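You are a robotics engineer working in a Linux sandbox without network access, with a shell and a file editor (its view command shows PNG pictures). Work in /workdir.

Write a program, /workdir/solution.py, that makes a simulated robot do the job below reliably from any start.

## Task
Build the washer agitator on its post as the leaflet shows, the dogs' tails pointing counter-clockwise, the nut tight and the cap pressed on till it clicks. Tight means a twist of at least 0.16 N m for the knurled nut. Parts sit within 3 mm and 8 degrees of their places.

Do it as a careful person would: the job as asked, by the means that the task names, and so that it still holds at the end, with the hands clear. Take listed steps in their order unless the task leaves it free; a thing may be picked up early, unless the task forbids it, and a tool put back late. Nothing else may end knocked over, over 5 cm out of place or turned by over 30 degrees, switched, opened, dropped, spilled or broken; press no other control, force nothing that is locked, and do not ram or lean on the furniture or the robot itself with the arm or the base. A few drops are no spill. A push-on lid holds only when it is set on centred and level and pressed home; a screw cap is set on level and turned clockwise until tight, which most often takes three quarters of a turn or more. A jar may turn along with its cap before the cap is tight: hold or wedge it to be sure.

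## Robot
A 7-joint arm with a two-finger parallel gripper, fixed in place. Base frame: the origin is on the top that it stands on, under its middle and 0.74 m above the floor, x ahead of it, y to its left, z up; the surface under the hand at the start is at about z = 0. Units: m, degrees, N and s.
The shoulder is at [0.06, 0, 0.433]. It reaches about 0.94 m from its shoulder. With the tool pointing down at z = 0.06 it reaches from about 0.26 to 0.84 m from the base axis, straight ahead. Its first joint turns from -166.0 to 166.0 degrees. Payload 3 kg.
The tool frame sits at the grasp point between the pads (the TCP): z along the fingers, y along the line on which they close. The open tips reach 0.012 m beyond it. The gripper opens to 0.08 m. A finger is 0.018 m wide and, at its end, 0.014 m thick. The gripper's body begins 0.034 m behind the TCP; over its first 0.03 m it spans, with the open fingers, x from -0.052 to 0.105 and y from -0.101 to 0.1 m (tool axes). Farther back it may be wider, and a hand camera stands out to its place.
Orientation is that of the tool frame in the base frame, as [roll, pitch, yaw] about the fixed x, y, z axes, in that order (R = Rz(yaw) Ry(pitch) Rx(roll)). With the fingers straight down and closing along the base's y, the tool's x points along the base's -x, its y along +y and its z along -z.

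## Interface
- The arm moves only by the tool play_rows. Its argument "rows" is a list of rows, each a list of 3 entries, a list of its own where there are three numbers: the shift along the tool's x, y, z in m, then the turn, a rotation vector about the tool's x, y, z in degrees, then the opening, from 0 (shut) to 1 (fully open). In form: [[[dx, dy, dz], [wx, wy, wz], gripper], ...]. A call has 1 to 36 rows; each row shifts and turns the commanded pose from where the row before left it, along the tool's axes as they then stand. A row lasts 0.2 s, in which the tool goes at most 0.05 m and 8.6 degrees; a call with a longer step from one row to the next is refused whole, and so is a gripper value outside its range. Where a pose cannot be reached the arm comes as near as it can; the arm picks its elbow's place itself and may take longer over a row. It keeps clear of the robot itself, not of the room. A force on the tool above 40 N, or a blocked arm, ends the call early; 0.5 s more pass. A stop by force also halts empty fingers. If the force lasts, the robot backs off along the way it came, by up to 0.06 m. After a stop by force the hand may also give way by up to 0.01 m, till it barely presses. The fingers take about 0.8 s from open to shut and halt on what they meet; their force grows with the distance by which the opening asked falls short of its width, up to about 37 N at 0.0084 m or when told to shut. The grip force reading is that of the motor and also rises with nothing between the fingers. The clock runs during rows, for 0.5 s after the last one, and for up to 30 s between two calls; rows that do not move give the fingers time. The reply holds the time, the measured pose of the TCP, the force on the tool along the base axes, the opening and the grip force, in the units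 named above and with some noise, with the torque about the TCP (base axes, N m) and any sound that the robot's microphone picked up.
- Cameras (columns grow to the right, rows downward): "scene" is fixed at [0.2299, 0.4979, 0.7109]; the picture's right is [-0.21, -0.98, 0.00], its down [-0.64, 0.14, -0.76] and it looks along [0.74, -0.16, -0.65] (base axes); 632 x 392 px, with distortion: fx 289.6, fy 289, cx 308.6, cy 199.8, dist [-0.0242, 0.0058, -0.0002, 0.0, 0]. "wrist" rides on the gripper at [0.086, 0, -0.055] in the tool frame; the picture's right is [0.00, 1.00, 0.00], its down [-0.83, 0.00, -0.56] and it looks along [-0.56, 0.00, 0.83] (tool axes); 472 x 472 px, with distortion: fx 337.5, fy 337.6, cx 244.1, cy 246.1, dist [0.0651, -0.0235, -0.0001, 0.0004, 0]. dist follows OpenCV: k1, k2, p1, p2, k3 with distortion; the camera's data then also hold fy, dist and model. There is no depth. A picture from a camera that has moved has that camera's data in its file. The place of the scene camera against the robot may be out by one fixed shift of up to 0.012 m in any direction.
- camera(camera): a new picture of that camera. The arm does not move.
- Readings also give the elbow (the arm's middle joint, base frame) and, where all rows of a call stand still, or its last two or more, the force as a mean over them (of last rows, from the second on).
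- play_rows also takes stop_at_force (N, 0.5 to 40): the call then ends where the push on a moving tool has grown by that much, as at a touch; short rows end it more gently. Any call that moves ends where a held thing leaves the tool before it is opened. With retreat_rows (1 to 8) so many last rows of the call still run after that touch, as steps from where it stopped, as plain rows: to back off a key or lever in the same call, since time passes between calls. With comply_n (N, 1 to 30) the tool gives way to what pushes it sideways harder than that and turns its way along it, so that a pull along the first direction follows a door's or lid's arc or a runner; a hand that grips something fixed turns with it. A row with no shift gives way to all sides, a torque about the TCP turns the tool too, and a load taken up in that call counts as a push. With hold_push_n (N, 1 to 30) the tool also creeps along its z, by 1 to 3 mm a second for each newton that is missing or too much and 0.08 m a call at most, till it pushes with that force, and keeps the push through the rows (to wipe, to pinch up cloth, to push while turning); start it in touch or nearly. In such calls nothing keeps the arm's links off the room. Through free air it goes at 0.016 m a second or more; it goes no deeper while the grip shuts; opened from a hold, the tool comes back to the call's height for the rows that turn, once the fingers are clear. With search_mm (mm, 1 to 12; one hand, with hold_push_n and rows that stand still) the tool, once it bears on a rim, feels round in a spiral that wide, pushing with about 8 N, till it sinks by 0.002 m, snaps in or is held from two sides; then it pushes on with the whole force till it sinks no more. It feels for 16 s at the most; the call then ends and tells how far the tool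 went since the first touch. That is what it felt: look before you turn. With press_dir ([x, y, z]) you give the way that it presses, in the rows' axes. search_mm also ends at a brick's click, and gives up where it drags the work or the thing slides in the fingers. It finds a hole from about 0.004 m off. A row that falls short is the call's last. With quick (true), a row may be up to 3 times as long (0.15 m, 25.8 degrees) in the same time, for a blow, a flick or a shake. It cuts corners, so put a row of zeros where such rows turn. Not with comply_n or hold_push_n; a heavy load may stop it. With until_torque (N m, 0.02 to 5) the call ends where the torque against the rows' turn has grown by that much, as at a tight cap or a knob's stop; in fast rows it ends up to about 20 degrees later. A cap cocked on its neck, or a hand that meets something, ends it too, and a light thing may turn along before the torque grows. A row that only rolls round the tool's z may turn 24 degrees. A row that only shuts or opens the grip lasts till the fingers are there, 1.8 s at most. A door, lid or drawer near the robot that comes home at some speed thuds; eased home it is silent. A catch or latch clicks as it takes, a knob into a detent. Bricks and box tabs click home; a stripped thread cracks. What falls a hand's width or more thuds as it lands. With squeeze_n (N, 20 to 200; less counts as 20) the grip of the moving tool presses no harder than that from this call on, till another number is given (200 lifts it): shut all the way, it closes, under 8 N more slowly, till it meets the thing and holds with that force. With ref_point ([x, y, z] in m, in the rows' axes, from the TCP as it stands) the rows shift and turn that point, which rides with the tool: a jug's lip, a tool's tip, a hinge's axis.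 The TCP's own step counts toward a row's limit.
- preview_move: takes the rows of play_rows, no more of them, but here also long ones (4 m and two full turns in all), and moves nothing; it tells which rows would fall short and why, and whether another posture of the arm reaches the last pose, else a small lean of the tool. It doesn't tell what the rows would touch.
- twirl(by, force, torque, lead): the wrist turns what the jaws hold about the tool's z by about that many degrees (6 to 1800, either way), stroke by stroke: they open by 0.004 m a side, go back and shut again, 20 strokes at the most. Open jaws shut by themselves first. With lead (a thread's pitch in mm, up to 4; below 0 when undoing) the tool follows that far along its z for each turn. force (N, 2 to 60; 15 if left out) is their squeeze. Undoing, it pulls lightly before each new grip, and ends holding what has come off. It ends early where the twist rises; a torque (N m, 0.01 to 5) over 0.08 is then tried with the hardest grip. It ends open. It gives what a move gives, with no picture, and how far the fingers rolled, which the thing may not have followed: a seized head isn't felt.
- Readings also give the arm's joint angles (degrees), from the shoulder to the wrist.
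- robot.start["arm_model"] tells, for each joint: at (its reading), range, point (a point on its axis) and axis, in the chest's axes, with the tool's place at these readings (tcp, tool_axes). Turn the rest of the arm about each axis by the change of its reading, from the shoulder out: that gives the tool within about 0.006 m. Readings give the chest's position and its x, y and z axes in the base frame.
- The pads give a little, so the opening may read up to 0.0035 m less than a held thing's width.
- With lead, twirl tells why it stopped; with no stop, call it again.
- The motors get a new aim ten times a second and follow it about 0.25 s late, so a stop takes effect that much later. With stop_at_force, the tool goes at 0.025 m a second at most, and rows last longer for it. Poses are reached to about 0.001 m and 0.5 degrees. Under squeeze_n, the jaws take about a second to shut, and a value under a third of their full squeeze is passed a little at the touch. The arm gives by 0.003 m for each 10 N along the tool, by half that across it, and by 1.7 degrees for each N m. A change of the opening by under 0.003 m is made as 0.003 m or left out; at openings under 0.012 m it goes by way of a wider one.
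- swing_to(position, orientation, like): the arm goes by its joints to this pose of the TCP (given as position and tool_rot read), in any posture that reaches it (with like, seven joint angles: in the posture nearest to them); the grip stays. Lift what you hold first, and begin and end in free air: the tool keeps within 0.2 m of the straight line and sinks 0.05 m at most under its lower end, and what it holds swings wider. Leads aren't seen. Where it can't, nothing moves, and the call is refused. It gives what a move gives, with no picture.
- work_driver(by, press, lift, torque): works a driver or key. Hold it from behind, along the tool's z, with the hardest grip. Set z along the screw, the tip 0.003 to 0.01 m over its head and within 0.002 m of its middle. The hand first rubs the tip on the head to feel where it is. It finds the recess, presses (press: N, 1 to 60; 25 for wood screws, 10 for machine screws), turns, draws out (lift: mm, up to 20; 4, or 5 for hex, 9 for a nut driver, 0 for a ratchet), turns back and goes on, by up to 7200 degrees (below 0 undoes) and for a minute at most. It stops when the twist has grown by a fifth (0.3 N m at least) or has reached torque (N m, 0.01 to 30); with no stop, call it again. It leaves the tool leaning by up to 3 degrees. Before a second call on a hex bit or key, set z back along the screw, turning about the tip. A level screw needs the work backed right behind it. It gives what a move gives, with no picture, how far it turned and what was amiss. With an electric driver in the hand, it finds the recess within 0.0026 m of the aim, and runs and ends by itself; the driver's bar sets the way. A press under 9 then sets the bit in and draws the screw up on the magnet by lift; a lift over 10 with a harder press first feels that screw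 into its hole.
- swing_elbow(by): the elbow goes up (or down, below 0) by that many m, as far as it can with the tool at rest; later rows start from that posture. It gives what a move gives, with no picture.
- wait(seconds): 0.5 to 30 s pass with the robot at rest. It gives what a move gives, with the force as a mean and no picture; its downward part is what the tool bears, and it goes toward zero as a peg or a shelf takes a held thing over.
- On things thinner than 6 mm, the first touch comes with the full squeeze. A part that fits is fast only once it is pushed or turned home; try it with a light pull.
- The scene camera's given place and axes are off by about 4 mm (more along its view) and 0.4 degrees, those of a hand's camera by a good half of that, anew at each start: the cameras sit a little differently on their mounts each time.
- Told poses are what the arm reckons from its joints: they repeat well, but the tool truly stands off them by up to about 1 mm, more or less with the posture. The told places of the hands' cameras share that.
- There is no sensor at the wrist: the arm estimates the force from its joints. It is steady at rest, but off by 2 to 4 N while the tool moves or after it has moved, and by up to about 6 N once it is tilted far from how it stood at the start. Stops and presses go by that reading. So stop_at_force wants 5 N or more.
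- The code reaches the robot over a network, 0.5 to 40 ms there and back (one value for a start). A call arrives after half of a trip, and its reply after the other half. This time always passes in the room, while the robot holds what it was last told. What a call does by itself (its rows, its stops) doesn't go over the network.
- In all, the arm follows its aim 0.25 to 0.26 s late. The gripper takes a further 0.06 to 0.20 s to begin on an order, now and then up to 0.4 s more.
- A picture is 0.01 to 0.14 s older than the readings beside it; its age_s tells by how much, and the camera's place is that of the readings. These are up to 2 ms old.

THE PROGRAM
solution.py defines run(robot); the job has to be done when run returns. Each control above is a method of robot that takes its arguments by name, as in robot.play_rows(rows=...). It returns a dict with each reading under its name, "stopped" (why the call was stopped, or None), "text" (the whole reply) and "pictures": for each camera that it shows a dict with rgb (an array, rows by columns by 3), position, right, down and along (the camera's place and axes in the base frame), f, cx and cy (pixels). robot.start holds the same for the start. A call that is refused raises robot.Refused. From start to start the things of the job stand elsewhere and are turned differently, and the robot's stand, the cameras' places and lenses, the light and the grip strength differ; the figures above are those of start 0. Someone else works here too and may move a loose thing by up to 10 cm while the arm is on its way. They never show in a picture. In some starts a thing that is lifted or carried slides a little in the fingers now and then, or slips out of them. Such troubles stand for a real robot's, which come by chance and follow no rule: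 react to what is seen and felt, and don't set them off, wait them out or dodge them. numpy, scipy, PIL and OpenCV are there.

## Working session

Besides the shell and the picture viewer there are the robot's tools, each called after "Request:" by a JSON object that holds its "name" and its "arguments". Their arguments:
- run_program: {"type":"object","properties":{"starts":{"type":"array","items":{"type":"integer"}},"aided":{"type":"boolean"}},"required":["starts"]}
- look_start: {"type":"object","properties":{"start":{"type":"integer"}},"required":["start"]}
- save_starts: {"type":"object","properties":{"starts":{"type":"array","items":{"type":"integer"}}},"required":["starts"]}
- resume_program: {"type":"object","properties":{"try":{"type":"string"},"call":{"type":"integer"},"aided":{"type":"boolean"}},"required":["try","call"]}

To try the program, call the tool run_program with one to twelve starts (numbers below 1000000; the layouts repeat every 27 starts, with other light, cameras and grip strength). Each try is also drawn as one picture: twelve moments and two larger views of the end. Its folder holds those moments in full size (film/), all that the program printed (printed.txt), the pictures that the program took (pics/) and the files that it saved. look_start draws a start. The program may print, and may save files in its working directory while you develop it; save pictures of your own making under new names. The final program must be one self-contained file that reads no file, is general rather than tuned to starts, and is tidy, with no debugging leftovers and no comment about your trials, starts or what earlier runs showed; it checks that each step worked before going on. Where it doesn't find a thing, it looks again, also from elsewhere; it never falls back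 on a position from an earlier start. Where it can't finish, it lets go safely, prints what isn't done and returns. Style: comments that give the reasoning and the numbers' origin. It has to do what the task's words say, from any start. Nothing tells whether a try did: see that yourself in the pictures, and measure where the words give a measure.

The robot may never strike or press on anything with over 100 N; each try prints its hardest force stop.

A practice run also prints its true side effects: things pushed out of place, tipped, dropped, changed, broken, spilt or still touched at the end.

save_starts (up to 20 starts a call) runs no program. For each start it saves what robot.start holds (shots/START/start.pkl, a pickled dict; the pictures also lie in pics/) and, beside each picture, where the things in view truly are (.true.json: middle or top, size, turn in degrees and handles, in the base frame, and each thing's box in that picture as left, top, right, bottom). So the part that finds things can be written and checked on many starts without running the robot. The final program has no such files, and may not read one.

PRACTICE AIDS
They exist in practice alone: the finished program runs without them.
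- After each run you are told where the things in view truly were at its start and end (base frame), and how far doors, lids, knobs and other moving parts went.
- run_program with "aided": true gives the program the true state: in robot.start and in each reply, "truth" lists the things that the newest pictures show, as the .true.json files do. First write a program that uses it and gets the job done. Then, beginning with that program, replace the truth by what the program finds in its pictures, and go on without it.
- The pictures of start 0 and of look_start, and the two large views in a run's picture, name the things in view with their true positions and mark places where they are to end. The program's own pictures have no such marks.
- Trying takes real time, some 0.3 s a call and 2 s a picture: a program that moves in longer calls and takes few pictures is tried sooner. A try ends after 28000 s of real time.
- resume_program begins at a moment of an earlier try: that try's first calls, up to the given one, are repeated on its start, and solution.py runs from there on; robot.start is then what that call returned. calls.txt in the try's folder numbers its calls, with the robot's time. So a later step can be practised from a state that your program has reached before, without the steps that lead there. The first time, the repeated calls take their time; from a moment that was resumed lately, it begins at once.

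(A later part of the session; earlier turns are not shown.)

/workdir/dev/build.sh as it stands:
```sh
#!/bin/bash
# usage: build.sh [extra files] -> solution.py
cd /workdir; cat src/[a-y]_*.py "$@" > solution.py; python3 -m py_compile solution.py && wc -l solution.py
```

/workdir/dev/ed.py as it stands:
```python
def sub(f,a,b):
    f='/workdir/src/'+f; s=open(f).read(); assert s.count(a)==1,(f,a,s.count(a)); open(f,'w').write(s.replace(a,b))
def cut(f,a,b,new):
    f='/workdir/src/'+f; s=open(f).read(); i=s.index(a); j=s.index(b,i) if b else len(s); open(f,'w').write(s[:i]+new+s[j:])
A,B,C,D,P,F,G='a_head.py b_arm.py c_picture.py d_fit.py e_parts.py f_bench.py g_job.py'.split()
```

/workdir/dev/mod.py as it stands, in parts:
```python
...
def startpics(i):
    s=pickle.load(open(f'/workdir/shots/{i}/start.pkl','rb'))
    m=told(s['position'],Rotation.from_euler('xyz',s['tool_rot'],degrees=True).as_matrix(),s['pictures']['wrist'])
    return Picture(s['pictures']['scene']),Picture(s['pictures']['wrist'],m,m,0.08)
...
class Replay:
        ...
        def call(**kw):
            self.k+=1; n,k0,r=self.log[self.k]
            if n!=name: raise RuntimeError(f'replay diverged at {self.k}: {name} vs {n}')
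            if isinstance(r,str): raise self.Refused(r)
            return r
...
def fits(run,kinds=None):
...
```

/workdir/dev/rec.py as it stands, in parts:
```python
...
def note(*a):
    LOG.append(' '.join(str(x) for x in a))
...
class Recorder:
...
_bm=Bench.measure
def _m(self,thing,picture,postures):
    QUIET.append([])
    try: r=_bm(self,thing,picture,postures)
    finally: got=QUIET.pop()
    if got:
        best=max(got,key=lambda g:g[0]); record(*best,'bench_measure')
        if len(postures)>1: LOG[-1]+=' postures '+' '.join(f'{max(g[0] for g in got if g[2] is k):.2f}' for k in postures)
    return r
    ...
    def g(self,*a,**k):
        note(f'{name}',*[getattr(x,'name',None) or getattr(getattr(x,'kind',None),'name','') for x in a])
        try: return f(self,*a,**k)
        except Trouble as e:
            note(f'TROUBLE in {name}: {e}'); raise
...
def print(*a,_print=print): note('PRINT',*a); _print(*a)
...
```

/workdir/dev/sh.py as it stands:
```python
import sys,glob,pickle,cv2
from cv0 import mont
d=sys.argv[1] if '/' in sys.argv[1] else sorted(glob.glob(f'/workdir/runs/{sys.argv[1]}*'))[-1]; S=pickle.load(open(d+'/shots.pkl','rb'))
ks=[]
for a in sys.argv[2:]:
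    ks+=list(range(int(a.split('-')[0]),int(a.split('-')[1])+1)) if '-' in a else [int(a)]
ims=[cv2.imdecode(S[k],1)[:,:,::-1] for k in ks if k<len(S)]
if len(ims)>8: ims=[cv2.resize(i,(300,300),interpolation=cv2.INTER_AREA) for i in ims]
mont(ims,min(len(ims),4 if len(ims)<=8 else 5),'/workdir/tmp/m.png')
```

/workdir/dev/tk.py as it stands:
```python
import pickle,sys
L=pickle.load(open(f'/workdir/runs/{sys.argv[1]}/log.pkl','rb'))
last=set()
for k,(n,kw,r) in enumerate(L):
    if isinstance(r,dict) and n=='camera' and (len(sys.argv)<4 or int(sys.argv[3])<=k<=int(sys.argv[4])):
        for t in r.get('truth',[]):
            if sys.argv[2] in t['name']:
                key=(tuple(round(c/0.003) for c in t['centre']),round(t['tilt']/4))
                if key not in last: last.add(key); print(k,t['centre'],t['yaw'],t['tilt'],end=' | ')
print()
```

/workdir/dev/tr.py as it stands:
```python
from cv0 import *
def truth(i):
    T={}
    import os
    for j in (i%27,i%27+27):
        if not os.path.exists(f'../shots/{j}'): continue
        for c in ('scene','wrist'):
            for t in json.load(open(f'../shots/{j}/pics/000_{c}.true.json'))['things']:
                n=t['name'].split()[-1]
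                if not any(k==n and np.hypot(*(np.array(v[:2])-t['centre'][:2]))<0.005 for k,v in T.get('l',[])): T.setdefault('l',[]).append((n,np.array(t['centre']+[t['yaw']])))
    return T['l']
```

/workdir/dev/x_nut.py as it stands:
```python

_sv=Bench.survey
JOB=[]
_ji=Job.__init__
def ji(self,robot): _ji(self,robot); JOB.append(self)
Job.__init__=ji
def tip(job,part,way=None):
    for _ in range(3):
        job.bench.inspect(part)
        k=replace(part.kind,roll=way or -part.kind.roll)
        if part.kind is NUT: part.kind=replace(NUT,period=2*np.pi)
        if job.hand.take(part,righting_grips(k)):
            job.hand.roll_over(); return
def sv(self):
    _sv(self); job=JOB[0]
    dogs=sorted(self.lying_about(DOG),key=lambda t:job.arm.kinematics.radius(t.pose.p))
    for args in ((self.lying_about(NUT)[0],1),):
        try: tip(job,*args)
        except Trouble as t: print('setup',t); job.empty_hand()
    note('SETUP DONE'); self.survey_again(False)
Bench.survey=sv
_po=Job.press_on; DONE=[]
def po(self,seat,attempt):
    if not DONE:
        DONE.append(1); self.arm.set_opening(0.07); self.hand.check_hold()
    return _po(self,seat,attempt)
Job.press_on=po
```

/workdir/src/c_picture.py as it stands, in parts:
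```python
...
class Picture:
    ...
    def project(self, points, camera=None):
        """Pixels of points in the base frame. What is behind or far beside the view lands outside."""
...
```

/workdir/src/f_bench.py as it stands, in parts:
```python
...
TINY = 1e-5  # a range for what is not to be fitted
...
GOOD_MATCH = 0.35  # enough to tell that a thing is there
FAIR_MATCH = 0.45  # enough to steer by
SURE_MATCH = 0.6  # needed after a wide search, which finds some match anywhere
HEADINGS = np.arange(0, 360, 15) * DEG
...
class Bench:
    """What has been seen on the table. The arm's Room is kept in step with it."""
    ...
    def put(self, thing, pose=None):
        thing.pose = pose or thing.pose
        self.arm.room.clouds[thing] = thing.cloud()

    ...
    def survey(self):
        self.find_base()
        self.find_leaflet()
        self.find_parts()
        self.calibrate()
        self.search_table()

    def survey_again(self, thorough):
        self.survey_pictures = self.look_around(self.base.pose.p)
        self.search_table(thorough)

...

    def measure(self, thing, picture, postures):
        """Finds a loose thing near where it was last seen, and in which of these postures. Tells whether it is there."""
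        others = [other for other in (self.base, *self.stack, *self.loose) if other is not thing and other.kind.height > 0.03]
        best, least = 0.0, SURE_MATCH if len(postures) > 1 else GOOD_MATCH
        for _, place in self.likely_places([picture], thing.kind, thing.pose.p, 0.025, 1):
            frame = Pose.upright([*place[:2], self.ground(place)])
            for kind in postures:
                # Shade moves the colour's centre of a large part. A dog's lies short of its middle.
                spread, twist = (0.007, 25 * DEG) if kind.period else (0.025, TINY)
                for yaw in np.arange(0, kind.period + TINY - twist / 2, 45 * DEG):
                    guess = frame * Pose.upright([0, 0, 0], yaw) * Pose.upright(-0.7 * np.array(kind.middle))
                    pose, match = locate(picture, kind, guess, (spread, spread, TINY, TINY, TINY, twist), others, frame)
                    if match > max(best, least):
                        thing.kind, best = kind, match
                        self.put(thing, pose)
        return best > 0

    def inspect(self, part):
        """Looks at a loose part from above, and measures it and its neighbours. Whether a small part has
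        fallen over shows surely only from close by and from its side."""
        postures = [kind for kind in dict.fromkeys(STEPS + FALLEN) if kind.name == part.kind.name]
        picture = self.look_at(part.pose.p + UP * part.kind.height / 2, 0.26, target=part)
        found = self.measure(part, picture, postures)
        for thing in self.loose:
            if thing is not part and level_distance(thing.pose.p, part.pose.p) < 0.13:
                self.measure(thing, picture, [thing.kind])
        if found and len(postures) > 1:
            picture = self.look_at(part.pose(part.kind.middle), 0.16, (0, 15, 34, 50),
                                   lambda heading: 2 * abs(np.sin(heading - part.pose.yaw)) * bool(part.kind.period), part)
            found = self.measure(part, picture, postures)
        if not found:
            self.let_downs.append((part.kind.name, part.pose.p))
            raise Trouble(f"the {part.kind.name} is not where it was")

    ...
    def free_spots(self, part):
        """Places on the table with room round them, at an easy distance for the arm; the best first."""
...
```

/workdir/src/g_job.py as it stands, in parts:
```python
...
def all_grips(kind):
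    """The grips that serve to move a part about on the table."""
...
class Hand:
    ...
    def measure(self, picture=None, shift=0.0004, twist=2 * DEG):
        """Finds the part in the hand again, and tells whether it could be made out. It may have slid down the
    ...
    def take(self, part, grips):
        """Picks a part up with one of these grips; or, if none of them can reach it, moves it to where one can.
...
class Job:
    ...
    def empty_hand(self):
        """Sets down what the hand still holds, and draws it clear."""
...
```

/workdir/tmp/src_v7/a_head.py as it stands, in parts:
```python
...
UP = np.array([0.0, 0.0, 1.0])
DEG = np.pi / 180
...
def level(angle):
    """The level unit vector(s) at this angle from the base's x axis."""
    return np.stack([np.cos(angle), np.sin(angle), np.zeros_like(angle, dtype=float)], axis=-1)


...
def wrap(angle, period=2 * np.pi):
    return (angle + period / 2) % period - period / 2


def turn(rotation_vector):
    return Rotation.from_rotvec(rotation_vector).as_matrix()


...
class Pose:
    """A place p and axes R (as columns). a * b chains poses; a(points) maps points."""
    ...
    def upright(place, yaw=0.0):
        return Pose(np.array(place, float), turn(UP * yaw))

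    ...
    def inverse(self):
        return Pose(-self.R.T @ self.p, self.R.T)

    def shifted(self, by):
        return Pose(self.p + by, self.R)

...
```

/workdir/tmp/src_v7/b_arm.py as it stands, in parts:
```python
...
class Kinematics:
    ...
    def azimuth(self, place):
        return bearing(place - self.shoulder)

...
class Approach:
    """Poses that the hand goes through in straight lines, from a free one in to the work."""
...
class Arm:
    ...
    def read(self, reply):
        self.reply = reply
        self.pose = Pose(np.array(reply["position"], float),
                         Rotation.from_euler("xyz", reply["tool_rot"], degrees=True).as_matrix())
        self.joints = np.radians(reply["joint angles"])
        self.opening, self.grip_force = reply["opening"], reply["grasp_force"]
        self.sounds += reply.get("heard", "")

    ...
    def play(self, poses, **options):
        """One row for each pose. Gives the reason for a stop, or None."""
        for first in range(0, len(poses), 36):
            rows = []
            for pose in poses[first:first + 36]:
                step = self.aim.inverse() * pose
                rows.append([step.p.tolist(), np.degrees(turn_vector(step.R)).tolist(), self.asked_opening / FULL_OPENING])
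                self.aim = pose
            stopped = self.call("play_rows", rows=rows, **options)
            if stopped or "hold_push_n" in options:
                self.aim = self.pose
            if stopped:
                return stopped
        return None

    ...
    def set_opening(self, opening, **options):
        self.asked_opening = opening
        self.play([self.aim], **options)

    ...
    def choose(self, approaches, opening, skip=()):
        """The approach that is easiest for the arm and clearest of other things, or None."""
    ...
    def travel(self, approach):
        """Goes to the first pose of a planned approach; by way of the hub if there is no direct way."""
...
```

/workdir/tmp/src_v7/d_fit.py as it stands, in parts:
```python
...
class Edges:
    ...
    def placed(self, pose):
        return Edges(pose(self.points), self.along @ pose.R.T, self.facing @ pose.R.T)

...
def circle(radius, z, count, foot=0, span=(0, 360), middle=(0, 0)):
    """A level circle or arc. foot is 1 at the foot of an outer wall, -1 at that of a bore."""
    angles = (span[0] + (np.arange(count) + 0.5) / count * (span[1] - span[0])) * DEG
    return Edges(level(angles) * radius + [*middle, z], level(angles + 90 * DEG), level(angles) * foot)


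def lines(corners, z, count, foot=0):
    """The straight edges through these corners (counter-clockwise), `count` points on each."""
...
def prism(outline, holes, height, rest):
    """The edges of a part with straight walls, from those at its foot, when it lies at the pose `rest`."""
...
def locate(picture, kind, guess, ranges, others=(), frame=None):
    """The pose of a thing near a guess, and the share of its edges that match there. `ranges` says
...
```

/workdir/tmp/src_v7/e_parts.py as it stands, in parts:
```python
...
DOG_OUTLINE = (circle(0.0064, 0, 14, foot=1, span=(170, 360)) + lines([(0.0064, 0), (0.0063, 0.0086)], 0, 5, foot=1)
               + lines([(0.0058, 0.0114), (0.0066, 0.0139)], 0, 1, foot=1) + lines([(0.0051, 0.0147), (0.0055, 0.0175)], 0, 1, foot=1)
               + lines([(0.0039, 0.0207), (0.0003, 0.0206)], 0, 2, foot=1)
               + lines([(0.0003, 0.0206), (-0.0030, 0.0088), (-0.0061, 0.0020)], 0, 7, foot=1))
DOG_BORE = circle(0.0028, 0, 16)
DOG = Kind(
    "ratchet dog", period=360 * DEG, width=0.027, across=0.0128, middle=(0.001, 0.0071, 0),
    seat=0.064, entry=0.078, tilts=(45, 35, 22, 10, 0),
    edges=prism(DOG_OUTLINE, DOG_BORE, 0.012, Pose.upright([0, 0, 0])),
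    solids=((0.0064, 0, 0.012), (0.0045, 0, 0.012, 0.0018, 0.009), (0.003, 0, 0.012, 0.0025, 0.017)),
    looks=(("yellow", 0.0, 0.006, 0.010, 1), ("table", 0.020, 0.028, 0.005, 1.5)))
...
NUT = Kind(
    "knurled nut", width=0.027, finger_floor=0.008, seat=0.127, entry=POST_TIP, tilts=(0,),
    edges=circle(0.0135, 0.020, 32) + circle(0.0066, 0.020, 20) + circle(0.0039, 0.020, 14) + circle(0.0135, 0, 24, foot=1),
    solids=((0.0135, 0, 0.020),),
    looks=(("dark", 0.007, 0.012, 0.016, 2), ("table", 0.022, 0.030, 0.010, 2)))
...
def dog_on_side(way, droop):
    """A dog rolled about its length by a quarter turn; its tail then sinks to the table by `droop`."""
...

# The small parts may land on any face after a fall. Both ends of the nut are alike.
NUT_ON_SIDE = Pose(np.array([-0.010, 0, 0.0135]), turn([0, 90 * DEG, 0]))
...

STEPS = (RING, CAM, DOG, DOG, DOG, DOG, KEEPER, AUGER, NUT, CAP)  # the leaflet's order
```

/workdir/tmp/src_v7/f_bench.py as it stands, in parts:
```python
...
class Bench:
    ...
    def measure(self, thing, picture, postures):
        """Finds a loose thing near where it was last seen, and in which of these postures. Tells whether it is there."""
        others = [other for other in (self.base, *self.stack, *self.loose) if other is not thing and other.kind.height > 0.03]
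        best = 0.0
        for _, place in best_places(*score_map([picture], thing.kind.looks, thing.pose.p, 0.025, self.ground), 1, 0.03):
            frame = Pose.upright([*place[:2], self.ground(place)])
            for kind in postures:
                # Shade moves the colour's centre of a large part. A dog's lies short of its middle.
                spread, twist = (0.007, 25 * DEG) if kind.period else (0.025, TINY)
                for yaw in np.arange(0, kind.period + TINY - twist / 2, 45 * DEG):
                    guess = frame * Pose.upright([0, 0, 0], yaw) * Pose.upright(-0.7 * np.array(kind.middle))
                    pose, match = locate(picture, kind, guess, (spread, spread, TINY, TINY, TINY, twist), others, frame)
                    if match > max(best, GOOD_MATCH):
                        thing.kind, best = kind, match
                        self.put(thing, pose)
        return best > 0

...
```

```bash
cd /workdir; for r in 033_start25 033_start26; do echo == $r; grep -n -E "nut m|TROUBLE in insp|SETUP|roll_over|relocate|put_aside|  parts" runs/$r/notes.txt | sed -E 's/ lean0.0 d\[.*r\[[^]]*\]//' | cut -c1-150 | grep -v "parts.*dog" | head -24; done; cd dev; python3 tk.py 033_start25 nut | cut -c1-150| tail -8; python3 tk.py 033_start26 nut | cut -c1-150 | tail -8
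```

```text
== 033_start25
21: L3 #25 ed nut m0.84 p[269.4 94.4 0.3] yaw-0.0 postures 0.84 0.46
23: L4 #27 ed nut m0.79 p[269.4 94.9 0.3] yaw-0.0 postures 0.79 0.32
24:relocate knurled nut 
29: L5 #30 ed nut m0.74 p[269.7 94.8 0.3] yaw0.6
32: L6 #33 ed nut m0.69 p[269.5 94.7 0.3] yaw0.6
35: L7 #36 ed nut m0.71 p[287.4 113.5 41.3] yaw0.6 lean0.2 d[-0.2 -0.1 -0.7] r[ 0.  -0.2  0. ]
46: L8 #45 ed nut m0.88 p[731.3 -70.9 0.3] yaw-0.0 postures 0.88 0.61
48: L9 #47 ed nut m0.92 p[730.8 -71.4 0.3] yaw0.0 postures 0.92 0.49
53: L10 #50 ed nut m0.95 p[730.4 -70.8 0.3] yaw-0.0
56: L11 #53 ed nut m0.62 p[730.2 -71.0 0.3] yaw-0.0
59: L12 #56 ed nut m0.81 p[714.9 -70.8 48.4] yaw0.1 lean0.8 d[-1.8 -0.3 -0.3] r[-0.1  0.8  0.1]
60:roll_over
69:SETUP DONE
156: L39 #131 ed nut m0.44 p[680.9 -19.2 0.3] yaw-0.0
396: L128 #300 ed nut m0.87 p[680.3 -17.2 0.3] yaw59.4 postures 0.36 0.87
398: L129 #302 ed nut m0.58 p[680.3 -16.9 0.3] yaw59.7 postures 0.40 0.58
399:TROUBLE in inspect: the knurled nut is not where it was
410: L130 #309 ed nut m0.36 p[490.5 76.2 127.3] yaw-0.1
411: L131 #309 ed nut m0.20 p[490.5 76.3 126.9] yaw-0.1 lean1.4 d[-0.0 0.1 -0.3] r[-1.3 -0.2  0. ]
412: L132 #309 ed nut m0.34 p[491.4 74.3 130.3] yaw-0.1
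413: L133 #309 ed nut m0.20 p[491.4 74.5 129.8] yaw-0.1 lean1.7 d[-0.0 0.2 -0.4] r[-1.7 -0.5 -0. ]
414: L134 #309 ed nut m0.26 p[492.9 75.9 133.3] yaw-0.1
415: L135 #309 ed nut m0.21 p[493.1 75.9 133.3] yaw-0.1 lean1.2 d[0.1 0.0 0.0] r[-0.2  1.2  0. ]
416: L136 #309 ed nut m0.26 p[492.7 73.5 136.3] yaw-0.1
== 033_start26
22: L3 #26 ed nut m0.86 p[426.4 256.2 0.8] yaw-0.0 postures 0.86 0.43
26: L6 #28 ed nut m0.96 p[425.6 256.7 0.8] yaw-0.0 postures 0.96 0.44
31: L7 #31 ed nut m0.89 p[426.4 256.7 0.8] yaw-0.4
34: L8 #34 ed nut m0.70 p[426.2 256.5 0.8] yaw-0.7
37: L9 #37 ed nut m0.66 p[397.8 256.2 40.7] yaw-0.8 lean0.1 d[-0.1 -0.1 -0.1] r[-0. -0.  0.]
38:roll_over
47:SETUP DONE
215:relocate ratchet dog 
280:relocate ratchet dog 
412: L130 #314 ed nut m1.00 p[811.0 22.8 0.8] yaw0.6 postures 0.52 1.00
414: L131 #316 ed nut m0.81 p[811.4 22.5 0.8] yaw1.3 postures 0.46 0.81
419: L132 #319 ed nut m0.75 p[811.5 23.3 0.8] yaw1.3
422: L133 #322 ed nut m0.34 p[813.2 23.4 0.8] yaw1.8
434: L134 #329 ed nut m0.38 p[540.9 126.2 127.8] yaw0.3
435: L135 #329 ed nut m0.22 p[540.8 126.4 127.3] yaw0.3 lean2.1 d[-0.1 0.1 -0.4] r[-1.9 -0.8  0. ]
436: L136 #329 ed nut m0.39 p[541.4 124.2 130.8] yaw0.3
437: L137 #329 ed nut m0.20 p[541.5 124.2 130.8] yaw0.3 lean0.2 d[0.0 0.0 -0.0] r[-0.2 -0.   0. ]
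438: L138 #329 ed nut m0.30 p[543.0 125.5 133.8] yaw0.3
439: L139 #329 ed nut m0.19 p[543.0 125.5 133.7] yaw0.3 lean0.5 d[-0.0 0.0 -0.1] r[-0.5 -0.2 -0. ]
440: L140 #329 ed nut m0.26 p[544.5 129.8 136.8] yaw0.3
441: L141 #329 ed nut m0.17 p[544.4 129.8 136.7] yaw0.3 lean0.9 d[-0.1 0.0 -0.1] r[-0.4 -0.8  0. ]
442: L142 #329 ed nut m0.26 p[545.3 127.8 139.8] yaw0.3
443: L143 #329 ed nut m0.21 p[545.4 127.9 139.8] yaw0.3 lean0.6 d[0.1 0.0 -0.0] r[-0.4  0.5 -0. ]
444: L144 #329 ed nut m0.14 p[545.0 126.5 142.8] yaw0.3
3 [0.27, 0.095, 0.01] -43.0 0 | 36 [0.287, 0.113, 0.052] -43.0 0 | 45 [0.731, -0.071, 0.01] -14.0 0 | 56 [0.714, -0.071, 0.059] -13.0 0 | 66 [0.681, -
4 [0.427, 0.256, 0.01] -72.0 0 | 37 [0.398, 0.255, 0.05] -72.0 0 | 47 [0.811, 0.021, 0.014] 91.0 90 | 355 [0.811, 0.022, 0.066] 91.0 90 | 362 [0.777, 
```

```bash
cd /workdir/dev; python3 sh.py 033_start25 128 129; cp ../tmp/m.png ../tmp/a.png;  python3 sh.py 033_start26 130 131 132 133; cp ../tmp/m.png ../tmp/b.png; python3 -c "
import cv2,numpy as np
a,b=cv2.imread('../tmp/a.png'),cv2.imread('../tmp/b.png'); w=max(a.shape[1],b.shape[1])
cv2.imwrite('../tmp/m.png',np.vstack([cv2.copyMakeBorder(i,0,0,0,w-i.shape[1],0) for i in (a,b)]))"; cd ..;  for r in 033_start25 033_start26; do echo == $r; awk '/^install knurled/{f=1} f' runs/$r/notes.txt | grep -E "postures|TROUBLE in (insp|pick|put|roll)|roll_over|relocate|put_aside|  parts|^pick|grip cost|nut m.*r\[" | grep -v "p\[[0-9. ]* 1[234][0-9]\.[0-9]\]" | sed -E 's/ lean0.0 d\[.*r\[[^]]*\]//' | cut -c1-120 | head -48; done
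```

```text
== 033_start25
 L128 #300 ed nut m0.87 p[680.3 -17.2 0.3] yaw59.4 postures 0.36 0.87
 L129 #302 ed nut m0.58 p[680.3 -16.9 0.3] yaw59.7 postures 0.40 0.58
TROUBLE in inspect: the knurled nut is not where it was
 L146 #309 ed nut m0.14 p[494.9 73.8 151.3] yaw-0.1
 L147 #309 ed nut m0.04 p[494.9 73.8 151.3] yaw-0.1 lean0.3 d[-0.0 -0.0 0.0] r[0.3 0.  0. ]
  parts cap[360 239]  nut[677 -16]
 L148 #324 ed nut m0.83 p[675.8 -18.2 0.3] yaw146.6 postures 0.35 0.83
 L149 #326 ed nut m0.64 p[680.5 -17.0 0.3] yaw57.5 postures 0.21 0.64
pick knurled nut 
  grip cost 0.7 heading -122 tilt -25
 L150 #329 ed nut m0.51 p[680.1 -17.7 0.3] yaw60.1
 L151 #332 ed nut m0.53 p[680.2 -16.7 0.3] yaw63.5
 L152 #335 ed nut m0.57 p[671.7 -31.1 48.4] yaw63.2 lean0.2 d[-0.2 -0.6 -0.1] r[-0.   0.3 -0.3]
 L153 #335 ed nut m0.67 p[672.1 -31.3 48.3] yaw60.1 lean0.6 d[-0.3 -0.1 8.7] r[-0.  -0.5 -3.3]
roll_over
 L154 #342 ed nut m0.65 p[707.7 154.6 0.3] yaw-0.0 postures 0.65 0.32
 L155 #344 ed nut m0.59 p[707.0 155.3 0.3] yaw0.0 postures 0.59 0.45
TROUBLE in inspect: the knurled nut is not where it was
 L172 #351 ed nut m0.13 p[491.2 74.3 151.3] yaw-0.1
 L173 #351 ed nut m0.05 p[491.2 74.3 151.2] yaw-0.1 lean0.7 d[0.0 0.0 -0.0] r[-0.7 -0.1 -0. ]
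  parts cap[360 239]  nut[425 24]
 L174 #366 ed nut m0.48 p[420.6 25.6 4.3] yaw31.4 postures 0.23 0.48
TROUBLE in inspect: the knurled nut is not where it was
 L191 #373 ed nut m0.17 p[493.6 74.4 151.3] yaw-0.1
 L192 #373 ed nut m0.08 p[493.6 74.4 151.1] yaw-0.1 lean1.0 d[-0.0 0.0 -0.1] r[-0.8 -0.6  0. ]
  parts cap[360 239]  nut[400 330]
  parts cap[360 240]  nut[441 10]
  parts cap[360 240]  nut[706 155]
  parts cap[359 240]  nut[706 155]
  parts cap[359 240]  nut[707 155]
  parts cap[359 240]  nut[707 155]
 L193 #398 ed nut m0.64 p[707.1 155.2 0.3] yaw-0.0 postures 0.64 0.29
 L194 #400 ed nut m0.54 p[706.9 154.8 0.3] yaw-0.0 postures 0.54 0.46
TROUBLE in inspect: the knurled nut is not where it was
 L211 #407 ed nut m0.21 p[495.3 73.7 151.3] yaw-0.1
 L212 #407 ed nut m0.04 p[495.4 73.7 151.3] yaw-0.1 lean0.1 d[0.0 -0.0 0.0] r[-0.1  0.  -0. ]
  parts cap[360 240]  nut[403 330]
 L213 #422 ed nut m0.57 p[383.5 344.1 0.3] yaw86.5 postures 0.31 0.57
TROUBLE in inspect: the knurled nut is not where it was
 L231 #429 ed nut m0.14 p[491.5 77.9 151.3] yaw-0.1
 L232 #429 ed nut m0.07 p[491.5 77.9 151.2] yaw-0.1 lean0.6 d[-0.0 0.0 -0.1] r[-0.5 -0.2 -0. ]
  parts cap[360 239]  nut[624 330]
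 L233 #444 ed nut m0.36 p[606.2 338.1 0.3] yaw85.1 postures 0.34 0.36
TROUBLE in inspect: the knurled nut is not where it was
 L250 #451 ed nut m0.19 p[486.9 74.9 151.3] yaw-0.1
 L251 #451 ed nut m0.08 p[486.8 74.8 151.3] yaw-0.1 lean0.4 d[-0.0 -0.0 0.1] r[ 0.  -0.4 -0. ]
  parts cap[360 239]  nut[441 10]
  parts cap[360 240]  nut[441 10]
== 033_start26
 L130 #314 ed nut m1.00 p[811.0 22.8 0.8] yaw0.6 postures 0.52 1.00
 L131 #316 ed nut m0.81 p[811.4 22.5 0.8] yaw1.3 postures 0.46 0.81
pick knurled nut 
  grip cost 0.1 heading -179 tilt -25
 L132 #319 ed nut m0.75 p[811.5 23.3 0.8] yaw1.3
 L133 #322 ed nut m0.34 p[813.2 23.4 0.8] yaw1.8
TROUBLE in pick: the knurled nut is not where it was
 L150 #329 ed nut m0.20 p[540.4 125.5 151.8] yaw0.3
 L151 #329 ed nut m0.08 p[540.5 125.5 151.8] yaw0.3 lean0.8 d[0.0 0.0 -0.0] r[-0.2  0.7  0. ]
  parts cap[350 187]  nut[812 22]
 L152 #344 ed nut m0.93 p[810.9 23.3 0.8] yaw1.7 postures 0.47 0.93
 L153 #346 ed nut m0.93 p[811.7 22.6 0.8] yaw1.0 postures 0.48 0.93
relocate knurled nut 
pick knurled nut 
  grip cost 0.3 heading -179 tilt 0
 L154 #349 ed nut m0.87 p[811.3 22.7 0.8] yaw1.6
 L155 #352 ed nut m0.59 p[812.4 22.3 0.8] yaw-1.3
 L156 #355 ed nut m0.85 p[812.2 23.1 53.1] yaw1.4 lean0.5 d[0.8 -0.9 0.6] r[-0.   0.5  2.7]
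 L157 #362 ed nut m0.89 p[778.3 20.8 0.8] yaw89.8 postures 0.50 0.89
 L158 #364 ed nut m0.90 p[777.5 20.3 0.8] yaw89.6 postures 0.29 0.90
pick knurled nut 
  grip cost 0.6 heading -90 tilt -25
 L159 #367 ed nut m0.50 p[776.9 21.9 0.8] yaw89.6
 L160 #370 ed nut m0.28 p[775.9 22.7 0.8] yaw90.0
TROUBLE in pick: the knurled nut is not where it was
 L177 #377 ed nut m0.15 p[545.5 125.5 151.8] yaw0.3
 L178 #377 ed nut m0.05 p[545.5 125.6 151.5] yaw0.3 lean1.6 d[-0.0 0.1 -0.3] r[-1.4 -0.7  0. ]
  parts cap[350 187]  nut[776 21]
 L179 #392 ed nut m0.96 p[778.0 20.4 0.8] yaw89.8 postures 0.50 0.96
 L180 #394 ed nut m0.48 p[776.7 21.2 0.8] yaw89.8 postures 0.37 0.48
TROUBLE in inspect: the knurled nut is not where it was
 L197 #401 ed nut m0.20 p[542.2 126.2 151.8] yaw0.3
 L198 #401 ed nut m0.08 p[542.2 126.3 151.5] yaw0.3 lean1.6 d[0.0 0.1 -0.3] r[-1.5  0.2 -0. ]
  parts cap[350 187]  nut[775 21]
  parts cap[350 187]  nut[775 21]
  parts cap[350 187]  nut[775 21]
  parts cap[349 188]  nut[775 21]
  parts cap[349 188]  nut[777 20]
  parts cap[349 188]  nut[777 20]
 L199 #426 ed nut m0.88 p[776.3 20.4 0.8] yaw89.4 postures 0.50 0.88
 L200 #428 ed nut m0.43 p[776.5 24.1 0.8] yaw0.0 postures 0.43 0.35
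TROUBLE in inspect: the knurled nut is not where it was
 L217 #435 ed nut m0.16 p[541.7 126.3 151.8] yaw0.3
 L218 #435 ed nut m0.05 p[541.6 126.3 151.6] yaw0.3 lean1.2 d[-0.1 0.0 -0.2] r[-0.6 -1.   0. ]
  parts cap[350 187]  nut[476 73]
 L219 #450 ed nut m0.28 p[459.5 92.0 0.8] yaw42.6 postures 0.26 0.28
TROUBLE in inspect: the knurled nut is not where it was
 L236 #457 ed nut m0.17 p[538.7 125.7 151.8] yaw0.3
```

View /workdir/tmp/m.png

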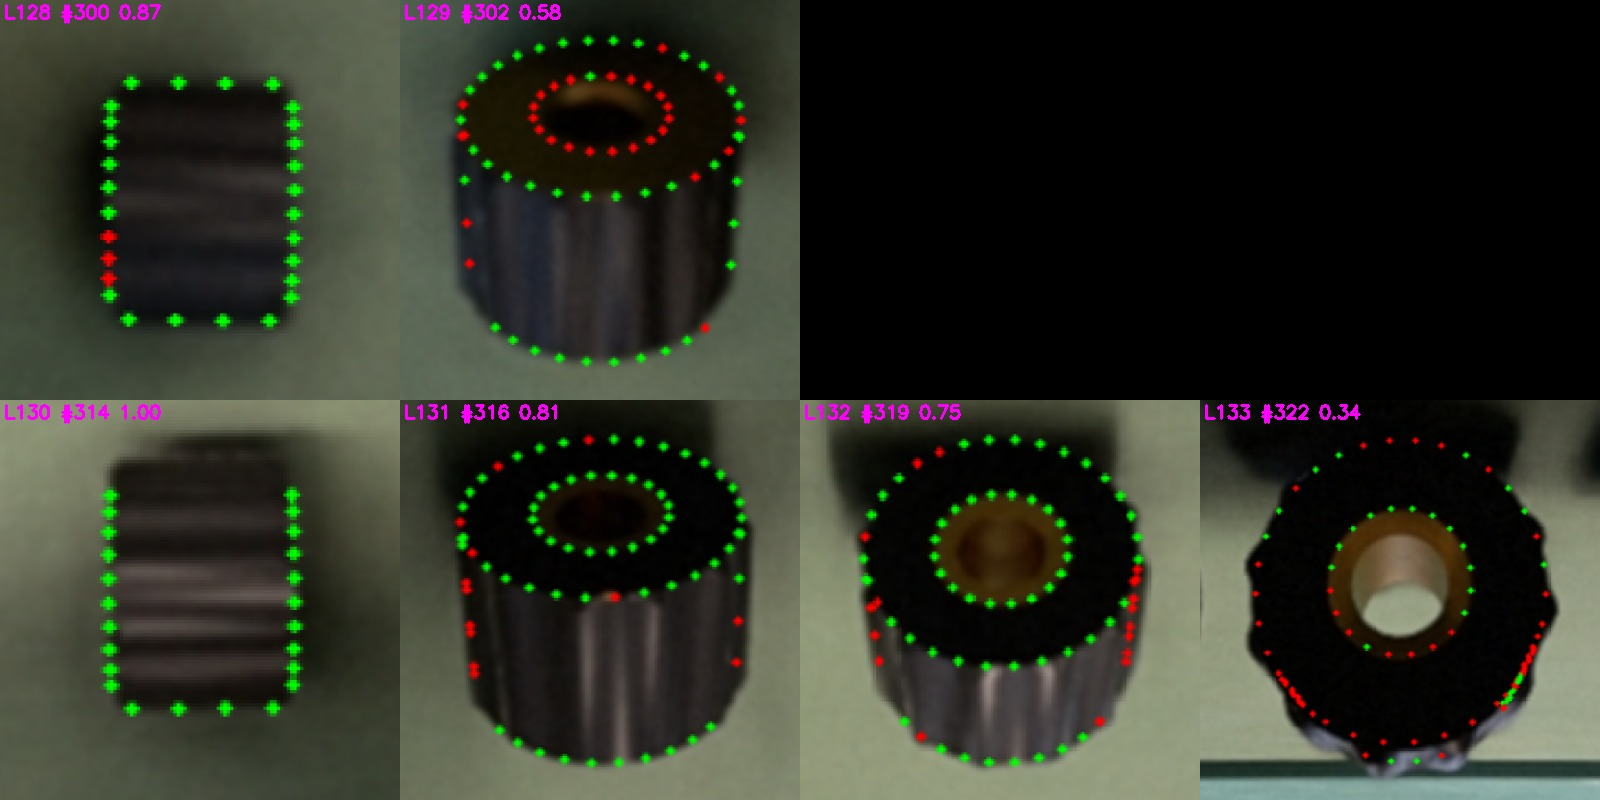

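```bash
cd /workdir/dev; python3 - <<'E'
from mod import *
ims=[]
for run,idx in (('033_start25',(154,155,151,4)),('033_start26',(180,200,160,159))):
    F=fits(run)
    for f in F:
        if f['i'] in idx:
            p=f['picture']; c=p.project(f['pose'].p+UP*0.012); h=int(0.022/np.linalg.norm(p.camera.p-f['pose'].p)*338)
            im=cv2.getRectSubPix(p.rgb,(2*h,2*h),(float(c[0]),float(c[1]))); im=255*(im/255)**0.6
            im=cv2.resize(im,(260,260),interpolation=cv2.INTER_CUBIC).clip(0,255).astype(np.uint8); cv2.putText(im,str(f['i']),(4,18),0,0.6,(255,0,255),2); ims.append(im)
cv2.imwrite('../tmp/m.png',np.vstack([np.hstack(ims[:4]),np.hstack(ims[4:])])[:,:,::-1])
E
```

```text
(no output)
```

View /workdir/tmp/m.png

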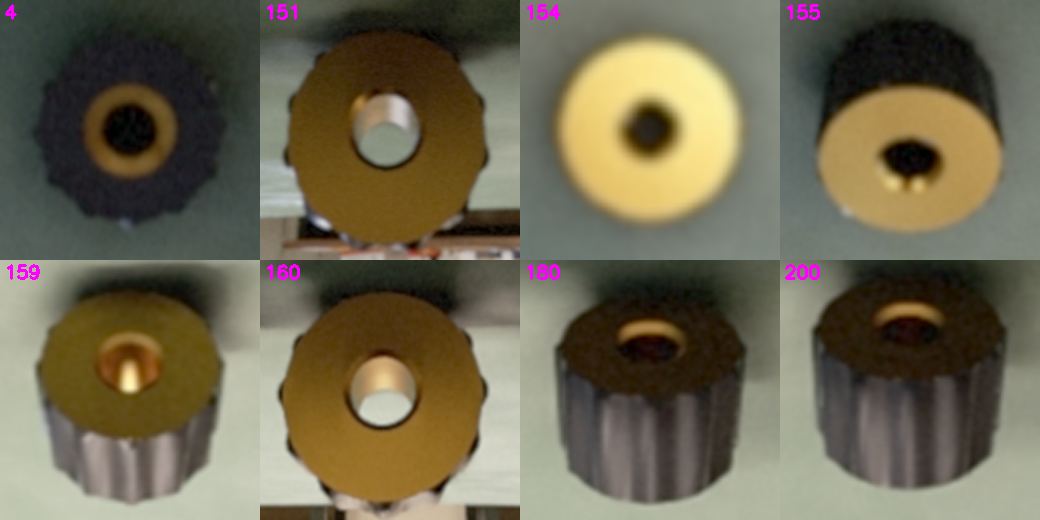

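```bash
cd /workdir; grep -c "slipped out" runs/*/notes.txt 2>/dev/null | grep -v ":0"; grep -l "thud" runs/*/notes.txt; ls runs | wc -l; for f in $(grep -l "leaves\|left the\|slipped out" runs/0[1-3]*/notes.txt); do echo $f; grep -m1 -B3 -E "left the|slipped out" $f | cut -c1-170; done 2>/dev/null | head -70
```

```text
runs/021_start2/notes.txt:3
runs/021_start2/notes.txt
runs/025_start7/notes.txt
runs/030_start22/notes.txt
runs/031_start24/notes.txt
72
runs/021_start2/notes.txt
  #238 play_ 8  t329.8 p[434.4 399.9 60.8] F[2.3, 0.7, 1.2] o34.4 g29.9  
 L80 #239 keeper m0.97 p[432.5 400.0 41.1] yaw-0.0 lean0.4 d[-0.4 -0.6 0.9] r[-0.   0.4 -0. ]
set_on
  #240 play_ 8  t332.0 p[434.1 400.3 180.6] F[3.9, -0.9, 0.8] o17.8 g0.1  heard: thud | stopped in row 8: the held thing left the tool; the commanded pose is now the meas
runs/025_start7/notes.txt
put_down 
  #169 swing 0  t226.2 p[854.5 -83.3 99.7] F[-1.7, -0.3, -0.5] o25.2 g42.9 [-7, 66, -1, 69, 68, 31, 79] 
REFUSED swing_to it found no way there; nothing moved
  #171 swing 0  t227.6 p[845.8 -66.9 96.1] F[-0.7, 0.8, -0.7] o0.0 g33.8 [-6, 68, -4, 66, 57, 42, 77] stopped: the held thing left the tool; the commanded pose is now the
runs/030_start22/notes.txt
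  #37 play_ 7  t62.9 p[681.2 378.9 57.4] F[1.5, -1.1, 3.2] o51.4 g43.7  
 L8 #38 g ring m0.93 p[682.2 377.2 40.9] yaw0.0 lean0.7 d[0.2 -0.6 0.0] r[-0.1 -0.6 -0. ]
  #39 swing 0  t64.6 p[681.2 379.2 219.3] F[-0.4, -2.0, 3.6] o51.4 g44.3 [42, 54, -2, 71, -44, 72, -58] 
  #40 swing 0  t67.0 p[437.5 262.7 218.8] F[0.3, -0.1, 2.3] o0.0 g16.6 [35, 29, -1, 110, 2, 84, 2] heard: thud | stopped: the held thing left the tool; the commanded pose
```

```bash
cd /workdir/dev; cat > x_fall.py <<'E'

_sv=Bench.survey
JOB=[]
_ji=Job.__init__
def ji(self,robot): _ji(self,robot); JOB.append(self)
Job.__init__=ji
def jr(job):
    arm,bench,hand=job.arm,job.bench,job.hand
    bench.survey()
    for rep in range(2):
      for part in list(bench.loose):
        try:
            bench.inspect(part)
            if part.kind.roll: continue
            grips=[g for g in all_grips(part.kind) if g.width==part.kind.width]
            if not hand.take(part,grips): continue
            spots=bench.free_spots(part); spot=spots[0]
            way=(part.pose.p-spot)*[1,1,0]; way=level(arm.kinematics.azimuth(spot)+np.pi/2)
            tools=[Pose.upright(spot+UP*(0.16)+0.05*way,y)*hand.held.inverse() for y in HEADINGS[::2]]
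            ap=arm.choose([Approach([t,t.shifted(-0.14*way)]) for t in tools],0.06)
            arm.travel(ap)
            loc=arm.aim.R.T@(-way)*0.035
            o=(arm.opening+0.004)/0.08
            arm.call('play_rows',rows=[[list(loc),[0,0,0],g] for g in (o,o,o,o)])
            arm.aim=arm.pose; arm.asked_opening=arm.opening; hand.part=None; arm.load=(); arm.set_opening(0.08)
            name=part.kind.name
            r=arm.robot.camera(camera='scene'); 
            T=[t for t in r['truth'] if name.split()[-1] in t['name']]
            T.sort(key=lambda t:np.hypot(t['middle'][0]-spot[0],t['middle'][1]-spot[1]))
            print('DROP',name[-5:],[{k:v for k,v in t.items() if k not in('name','box','size','handles','turn','pictures','boxes')} for t in T[:1]],np.round(spot[:2],2))
            bench.survey_again(False) if False else None
            if T: bench.loose.append(part); bench.put(part,Pose.upright([*T[0]['middle'][:2],0]))
        except Trouble as t:
            note('setup',t)
            with suppress(Trouble): job.empty_hand()
Job.run=jr
E
cat tk.py; python3 - <<'E'
from mod import *
r=Replay('033_start26'); print([t for t in r.log[60][2].get('truth',[]) if 'nut' in t['name']] or r.log[48][2]['truth'][:1])
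for n,k,x in r.log[47:56]:
    for t in x.get('truth',[]):
        if 'nut' in t['name']: print(t); break
    else: continue
    break
E
```

```text
import pickle,sys
L=pickle.load(open(f'/workdir/runs/{sys.argv[1]}/log.pkl','rb'))
last=set()
for k,(n,kw,r) in enumerate(L):
    if isinstance(r,dict) and n=='camera' and (len(sys.argv)<4 or int(sys.argv[3])<=k<=int(sys.argv[4])):
        for t in r.get('truth',[]):
            if sys.argv[2] in t['name']:
                key=(tuple(round(c/0.003) for c in t['centre']),round(t['tilt']/4))
                if key not in last: last.add(key); print(k,t['centre'],t['yaw'],t['tilt'],end=' | ')
print()
[{'name': 'knurled nut', 'centre': [0.811, 0.021, 0.014], 'size': [0.027, 0.027, 0.02], 'yaw': 91.0, 'tilt': 90, 'foot_top_z': [-0.005, 0.033]}]
{'name': 'knurled nut', 'centre': [0.811, 0.021, 0.014], 'size': [0.027, 0.027, 0.02], 'yaw': 91.0, 'tilt': 90, 'foot_top_z': [-0.005, 0.033]}
```

```bash
cd /workdir/dev; python3 - <<'E'
s=open('x_fall.py').read()
s=s.replace("t['middle']","t['centre']").replace("T[0]['middle']","T[0]['centre']")
s=s.replace("print('DROP',name[-5:],[{k:v for k,v in t.items() if k not in('name','box','size','handles','turn','pictures','boxes')} for t in T[:1]],np.round(spot[:2],2))",
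 "note('DROP',name[-5:],[(t['tilt'],round(np.hypot(t['centre'][0]-spot[0],t['centre'][1]-spot[1]),2),t['centre'][2]) for t in T[:1]])")
s=s.replace("r=arm.robot.camera(camera='scene'); ","arm.robot.wait(seconds=1); r=arm.robot.camera(camera='scene'); ")
s=s.replace("if T: bench","if T and T[0]['tilt']<10: bench")
open('x_fall.py','w').write(s)
E
cd ..; dev/build.sh dev/rec.py dev/x_fall.py
```

```text
1891 solution.py
```

Request:
{"name": "run_program", "arguments": {"starts": [20,22], "aided": true}}

```text
start 20: the program ran to its end; ended at 472 s after 351 calls; force stops 0; side effects: agitator dog on the floor; agitator nut on the floor; picture: runs/034_start20/film.png
truly, at the start (base frame, m): bearing ring middle [0.719, 0.097, 0.005], turned 111.0 degrees; ratchet cam middle [0.65, -0.123, 0.017], turned 44.0 degrees; ratchet dog middle [0.595, 0.227, 0.006], turned -117.0 degrees; ratchet dog middle [0.651, -0.001, 0.006], turned 70.0 degrees; ratchet dog middle [0.488, 0.154, 0.006], turned 136.0 degrees; ratchet dog middle [0.87, 0.194, 0.006], turned 134.0 degrees; dog keeper middle [0.834, -0.082, 0.008], turned -68.0 degrees; spiral auger middle [0.349, 0.148, 0.041], turned 33.0 degrees; knurled nut middle [0.58, 0.155, 0.01], turned -8.0 degrees; agitator cap middle [0.47, 0.228, 0.016], turned 88.0 degrees
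truly, at the end (base frame, m): bearing ring middle [0.73, 0.195, 0.005], turned -161.0 degrees; ratchet cam middle [0.515, -0.101, 0.017], turned 61.0 degrees; ratchet dog middle [0.525, 0.261, 0.006], turned -120.0 degrees; ratchet dog middle [0.646, 0.259, 0.006], turned -21.0 degrees; ratchet dog middle [0.741, -0.02, 0.006], turned -179.0 degrees; dog keeper middle [0.847, 0.08, 0.008], turned -67.0 degrees; spiral auger middle [0.367, -0.063, 0.041], turned 4.0 degrees; agitator cap middle [0.842, -0.147, 0.016], turned -177.0 degrees
calls 352 real 280 cpu 61

start 22: the program ran to its end; ended at 104 s after 69 calls; force stops 0; side effects: agitator dog is still touched; picture: runs/034_start22/film.png
truly, at the start (base frame, m): bearing ring middle [0.697, 0.353, 0.005], turned 118.0 degrees; ratchet cam middle [0.597, 0.274, 0.017], turned -26.0 degrees; ratchet dog middle [0.56, 0.448, 0.006], turned -20.0 degrees; ratchet dog middle [0.508, 0.434, 0.006], turned -128.0 degrees; ratchet dog middle [0.542, 0.582, 0.006], turned -94.0 degrees; ratchet dog middle [0.629, 0.384, 0.006], turned -52.0 degrees; dog keeper middle [0.387, 0.445, 0.008], turned 176.0 degrees; spiral auger middle [0.318, 0.163, 0.041], turned -99.0 degrees; knurled nut middle [0.338, 0.337, 0.01], turned 74.0 degrees; agitator cap middle [0.214, 0.312, 0.016], turned -135.0 degrees; leaflet middle [0.739, 0.122, 0.133], turned -143.0 degrees
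truly, at the end (base frame, m): bearing ring middle [0.425, 0.018, 0.005], turned -28.0 degrees; ratchet cam middle [0.597, 0.274, 0.017], turned -26.0 degrees; ratchet dog middle [0.56, 0.448, 0.006], turned -20.0 degrees; ratchet dog middle [0.508, 0.434, 0.006], turned -128.0 degrees; ratchet dog middle [0.542, 0.583, 0.058], turned -94.0 degrees; ratchet dog middle [0.629, 0.384, 0.006], turned -52.0 degrees; dog keeper middle [0.454, 0.523, 0.008], turned -153.0 degrees; spiral auger middle [0.318, 0.163, 0.041], turned -99.0 degrees; knurled nut middle [0.338, 0.337, 0.01], turned 74.0 degrees; agitator cap middle [0.214, 0.312, 0.016], turned -135.0 degrees
(ap)
    ~~~~~~~~~~^^^^
  File "solution.py", line 431, in travel
    goal = (approach.poses[0], approach.joints)
            ^^^^^^^^^^^^^^
AttributeError: 'NoneType' object has no attribute 'poses'

calls 70 real 75 cpu 18
```

```bash
cd /workdir; grep -h "^DROP" runs/034*/notes.txt | sed 's/np.float64//' | tr '\n' ';'
```

```text
DROP t dog [(90, (0.08), -0.734)];DROP eeper [(0, (0.03), 0.008)];DROP cap [(0, (0.01), 0.016)];DROP t dog [(0, (0.03), 0.006)];DROP t cam [(0, (0.02), 0.017)];DROP  ring [(0, (0.03), 0.005)];DROP auger [(0, (0.02), 0.041)];DROP d nut [(0, (0.04), 0.01)];DROP eeper [(0, (0.03), 0.008)];DROP t dog [(0, (0.02), 0.006)];DROP t dog [(0, (0.01), 0.006)];DROP cap [(0, (0.02), 0.016)];DROP t dog [(0, (0.04), 0.006)];DROP t cam [(0, (0.04), 0.017)];DROP  ring [(0, (0.03), 0.005)];DROP auger [(0, (0.05), 0.041)];DROP d nut [(90, (0.47), -0.726)];DROP eeper [(0, (0.02), 0.008)];
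```

```bash
cd /workdir/dev; python3 - <<'E'
from ed import *
cut(P,'''# The small parts may land on any face''','''STEPS = (''','''def nut_on_side():
    """The nut resting on its knurls. Its top, with the brass insert, faces x; its underside has a chamfered bore."""
    rest = Pose(np.array([-0.010, 0, 0.0137]), turn([0, 90 * DEG, 0]))
    ends = [replace(circle(radius, z, 20), facing=np.tile(way * UP, (20, 1))) for radius, z, way in ((0.0066, 0.020, 1), (0.005, 0, -1))]
    flanks = [lines([(-0.010, y), (0.010, y)], 0.0137, 4) for y in (-0.0137, 0.0137)]
    body = prism(circle(0.0135, 0, 32, foot=1), circle(0.0039, 0, 8), 0.020, rest)
    return replace(NUT, edges=sum(flanks, body + (ends[0] + ends[1]).placed(rest)), solids=((0.010, 0, 0.026),),
                   period=360 * DEG, across=0.020, finger_floor=0.003, roll=-1)


# The wide parts land flat after a fall, but the small ones may tip over.
FALLEN = (
    dog_on_side(1, 2 * DEG), dog_on_side(-1, 20 * DEG), nut_on_side(),
    replace(DOG, edges=prism(DOG_OUTLINE, DOG_BORE, 0.012, Pose(UP * 0.012, turn([0, np.pi, 0]))),
            solids=((0.0064, 0, 0.012), (0.003, 0, 0.012, -0.0025, 0.017)), middle=(-0.001, 0.0071, 0), roll=-1))

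''')
E
cat > t37.py <<'E'
from mod import *
S=FALLEN[2]
for run,idx in (('033_start25',(3,4,8,9,128,129,148,149,150,151,174,213)),('033_start26',(3,6,130,131,132,133,152,153,154,155,157,158,159,160,179,180,199,200))):
    for f in fits(run):
        if f['i'] in idx:
            p=f['picture']; fr=Pose.upright(f['pose'].p); out=[]
            for yaw in np.arange(0,360,45)*DEG:
                sp=0.007 if f['who']=='bench_measure' else 0.004
                pose,m=locate(p,S,fr*Pose.upright([0,0,0],yaw),(sp,sp,TINY,TINY,TINY,25*DEG),(),fr); out.append((round(m,2),round(pose.yaw/DEG)))
            out.sort(reverse=True); b=out[0]; opp=max([o for o in out if abs(wrap((o[1]-b[1])*DEG))>2],default=None)
            print(run[-2:],f['i'],f['who'][:7],'up %.2f'%locate(p,NUT,fr,(0.01,0.01,TINY,TINY,TINY,TINY),(),fr)[1],b,opp)
E
python3 t37.py
```

```text
25 3 bench_m up 0.84 (0.44, 3) (0.44, -177)
25 4 bench_m up 0.79 (0.41, 34) (0.41, -146)
25 8 bench_m up 0.88 (0.62, 138) (0.62, -42)
25 9 bench_m up 0.92 (0.42, 78) (0.4, -102)
25 128 bench_m up 0.42 (0.9, 61) (0.9, -119)
25 129 bench_m up 0.42 (0.74, 61) (0.51, -122)
25 148 bench_m up 0.33 (0.89, 147) (0.89, -33)
25 149 bench_m up 0.25 (0.88, 58) (0.88, -122)
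25 150 check_p up 0.27 (0.66, 60) (0.45, -123)
25 151 check_p up 0.08 (0.51, 69) (0.42, -111)
25 174 bench_m up 0.19 (0.51, 179) (0.51, -1)
25 213 bench_m up 0.32 (0.61, 87) (0.61, -93)
26 3 bench_m up 0.86 (0.39, 42) (0.39, -138)
26 6 bench_m up 0.96 (0.48, -97) (0.37, 21)
26 130 bench_m up 0.52 (0.94, 0) (0.94, -180)
26 131 bench_m up 0.43 (0.81, -179) (0.68, 1)
26 132 check_p up 0.33 (0.77, -178) (0.61, 1)
26 133 check_p up 0.20 (0.42, 176) (0.35, -4)
26 152 bench_m up 0.47 (0.96, 1) (0.96, -179)
26 153 bench_m up 0.48 (0.86, -179) (0.72, 1)
26 154 check_p up 0.46 (0.87, -179) (0.73, 2)
26 155 check_p up 0.34 (0.55, 180) (0.42, -1)
26 157 bench_m up 0.44 (0.82, 90) (0.82, -90)
26 158 bench_m up 0.29 (0.83, 90) (0.65, -90)
26 159 check_p up 0.33 (0.73, 90) (0.53, -90)
26 160 check_p up 0.13 (0.4, 93) (0.35, -82)
26 179 bench_m up 0.50 (0.82, 90) (0.82, -90)
26 180 bench_m up 0.27 (0.58, 90) (0.48, -90)
26 199 bench_m up 0.47 (0.82, 89) (0.82, -91)
26 200 bench_m up 0.43 (0.62, 90) (0.47, -90)
```

```bash
cd /workdir/dev; python3 - <<'E'
from ed import *
sub(F,"def measure(self, thing, picture, postures):","def measure(self, thing, picture, postures, least=GOOD_MATCH):")
sub(F,"        best, least = 0.0, SURE_MATCH if len(postures) > 1 else GOOD_MATCH\n","        best = 0.0\n")
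sub(F,'''target=part)
        found = self.measure(part, picture, postures)''','''target=part)
        found = self.measure(part, picture, postures, SURE_MATCH if len(postures) > 1 else GOOD_MATCH)''')
sub(F,'''part)
            found = self.measure(part, picture, postures)''','''part)
            found = self.measure(part, picture, postures, FAIR_MATCH)''')
s=open('rec.py').read().replace("def _m(self,thing,picture,postures):","def _m(self,thing,picture,postures,*a):").replace("_bm(self,thing,picture,postures)","_bm(self,thing,picture,postures,*a)"); open('rec.py','w').write(s)
E
cd ..; dev/build.sh dev/rec.py dev/x_nut.py
```

```text
1889 solution.py
```

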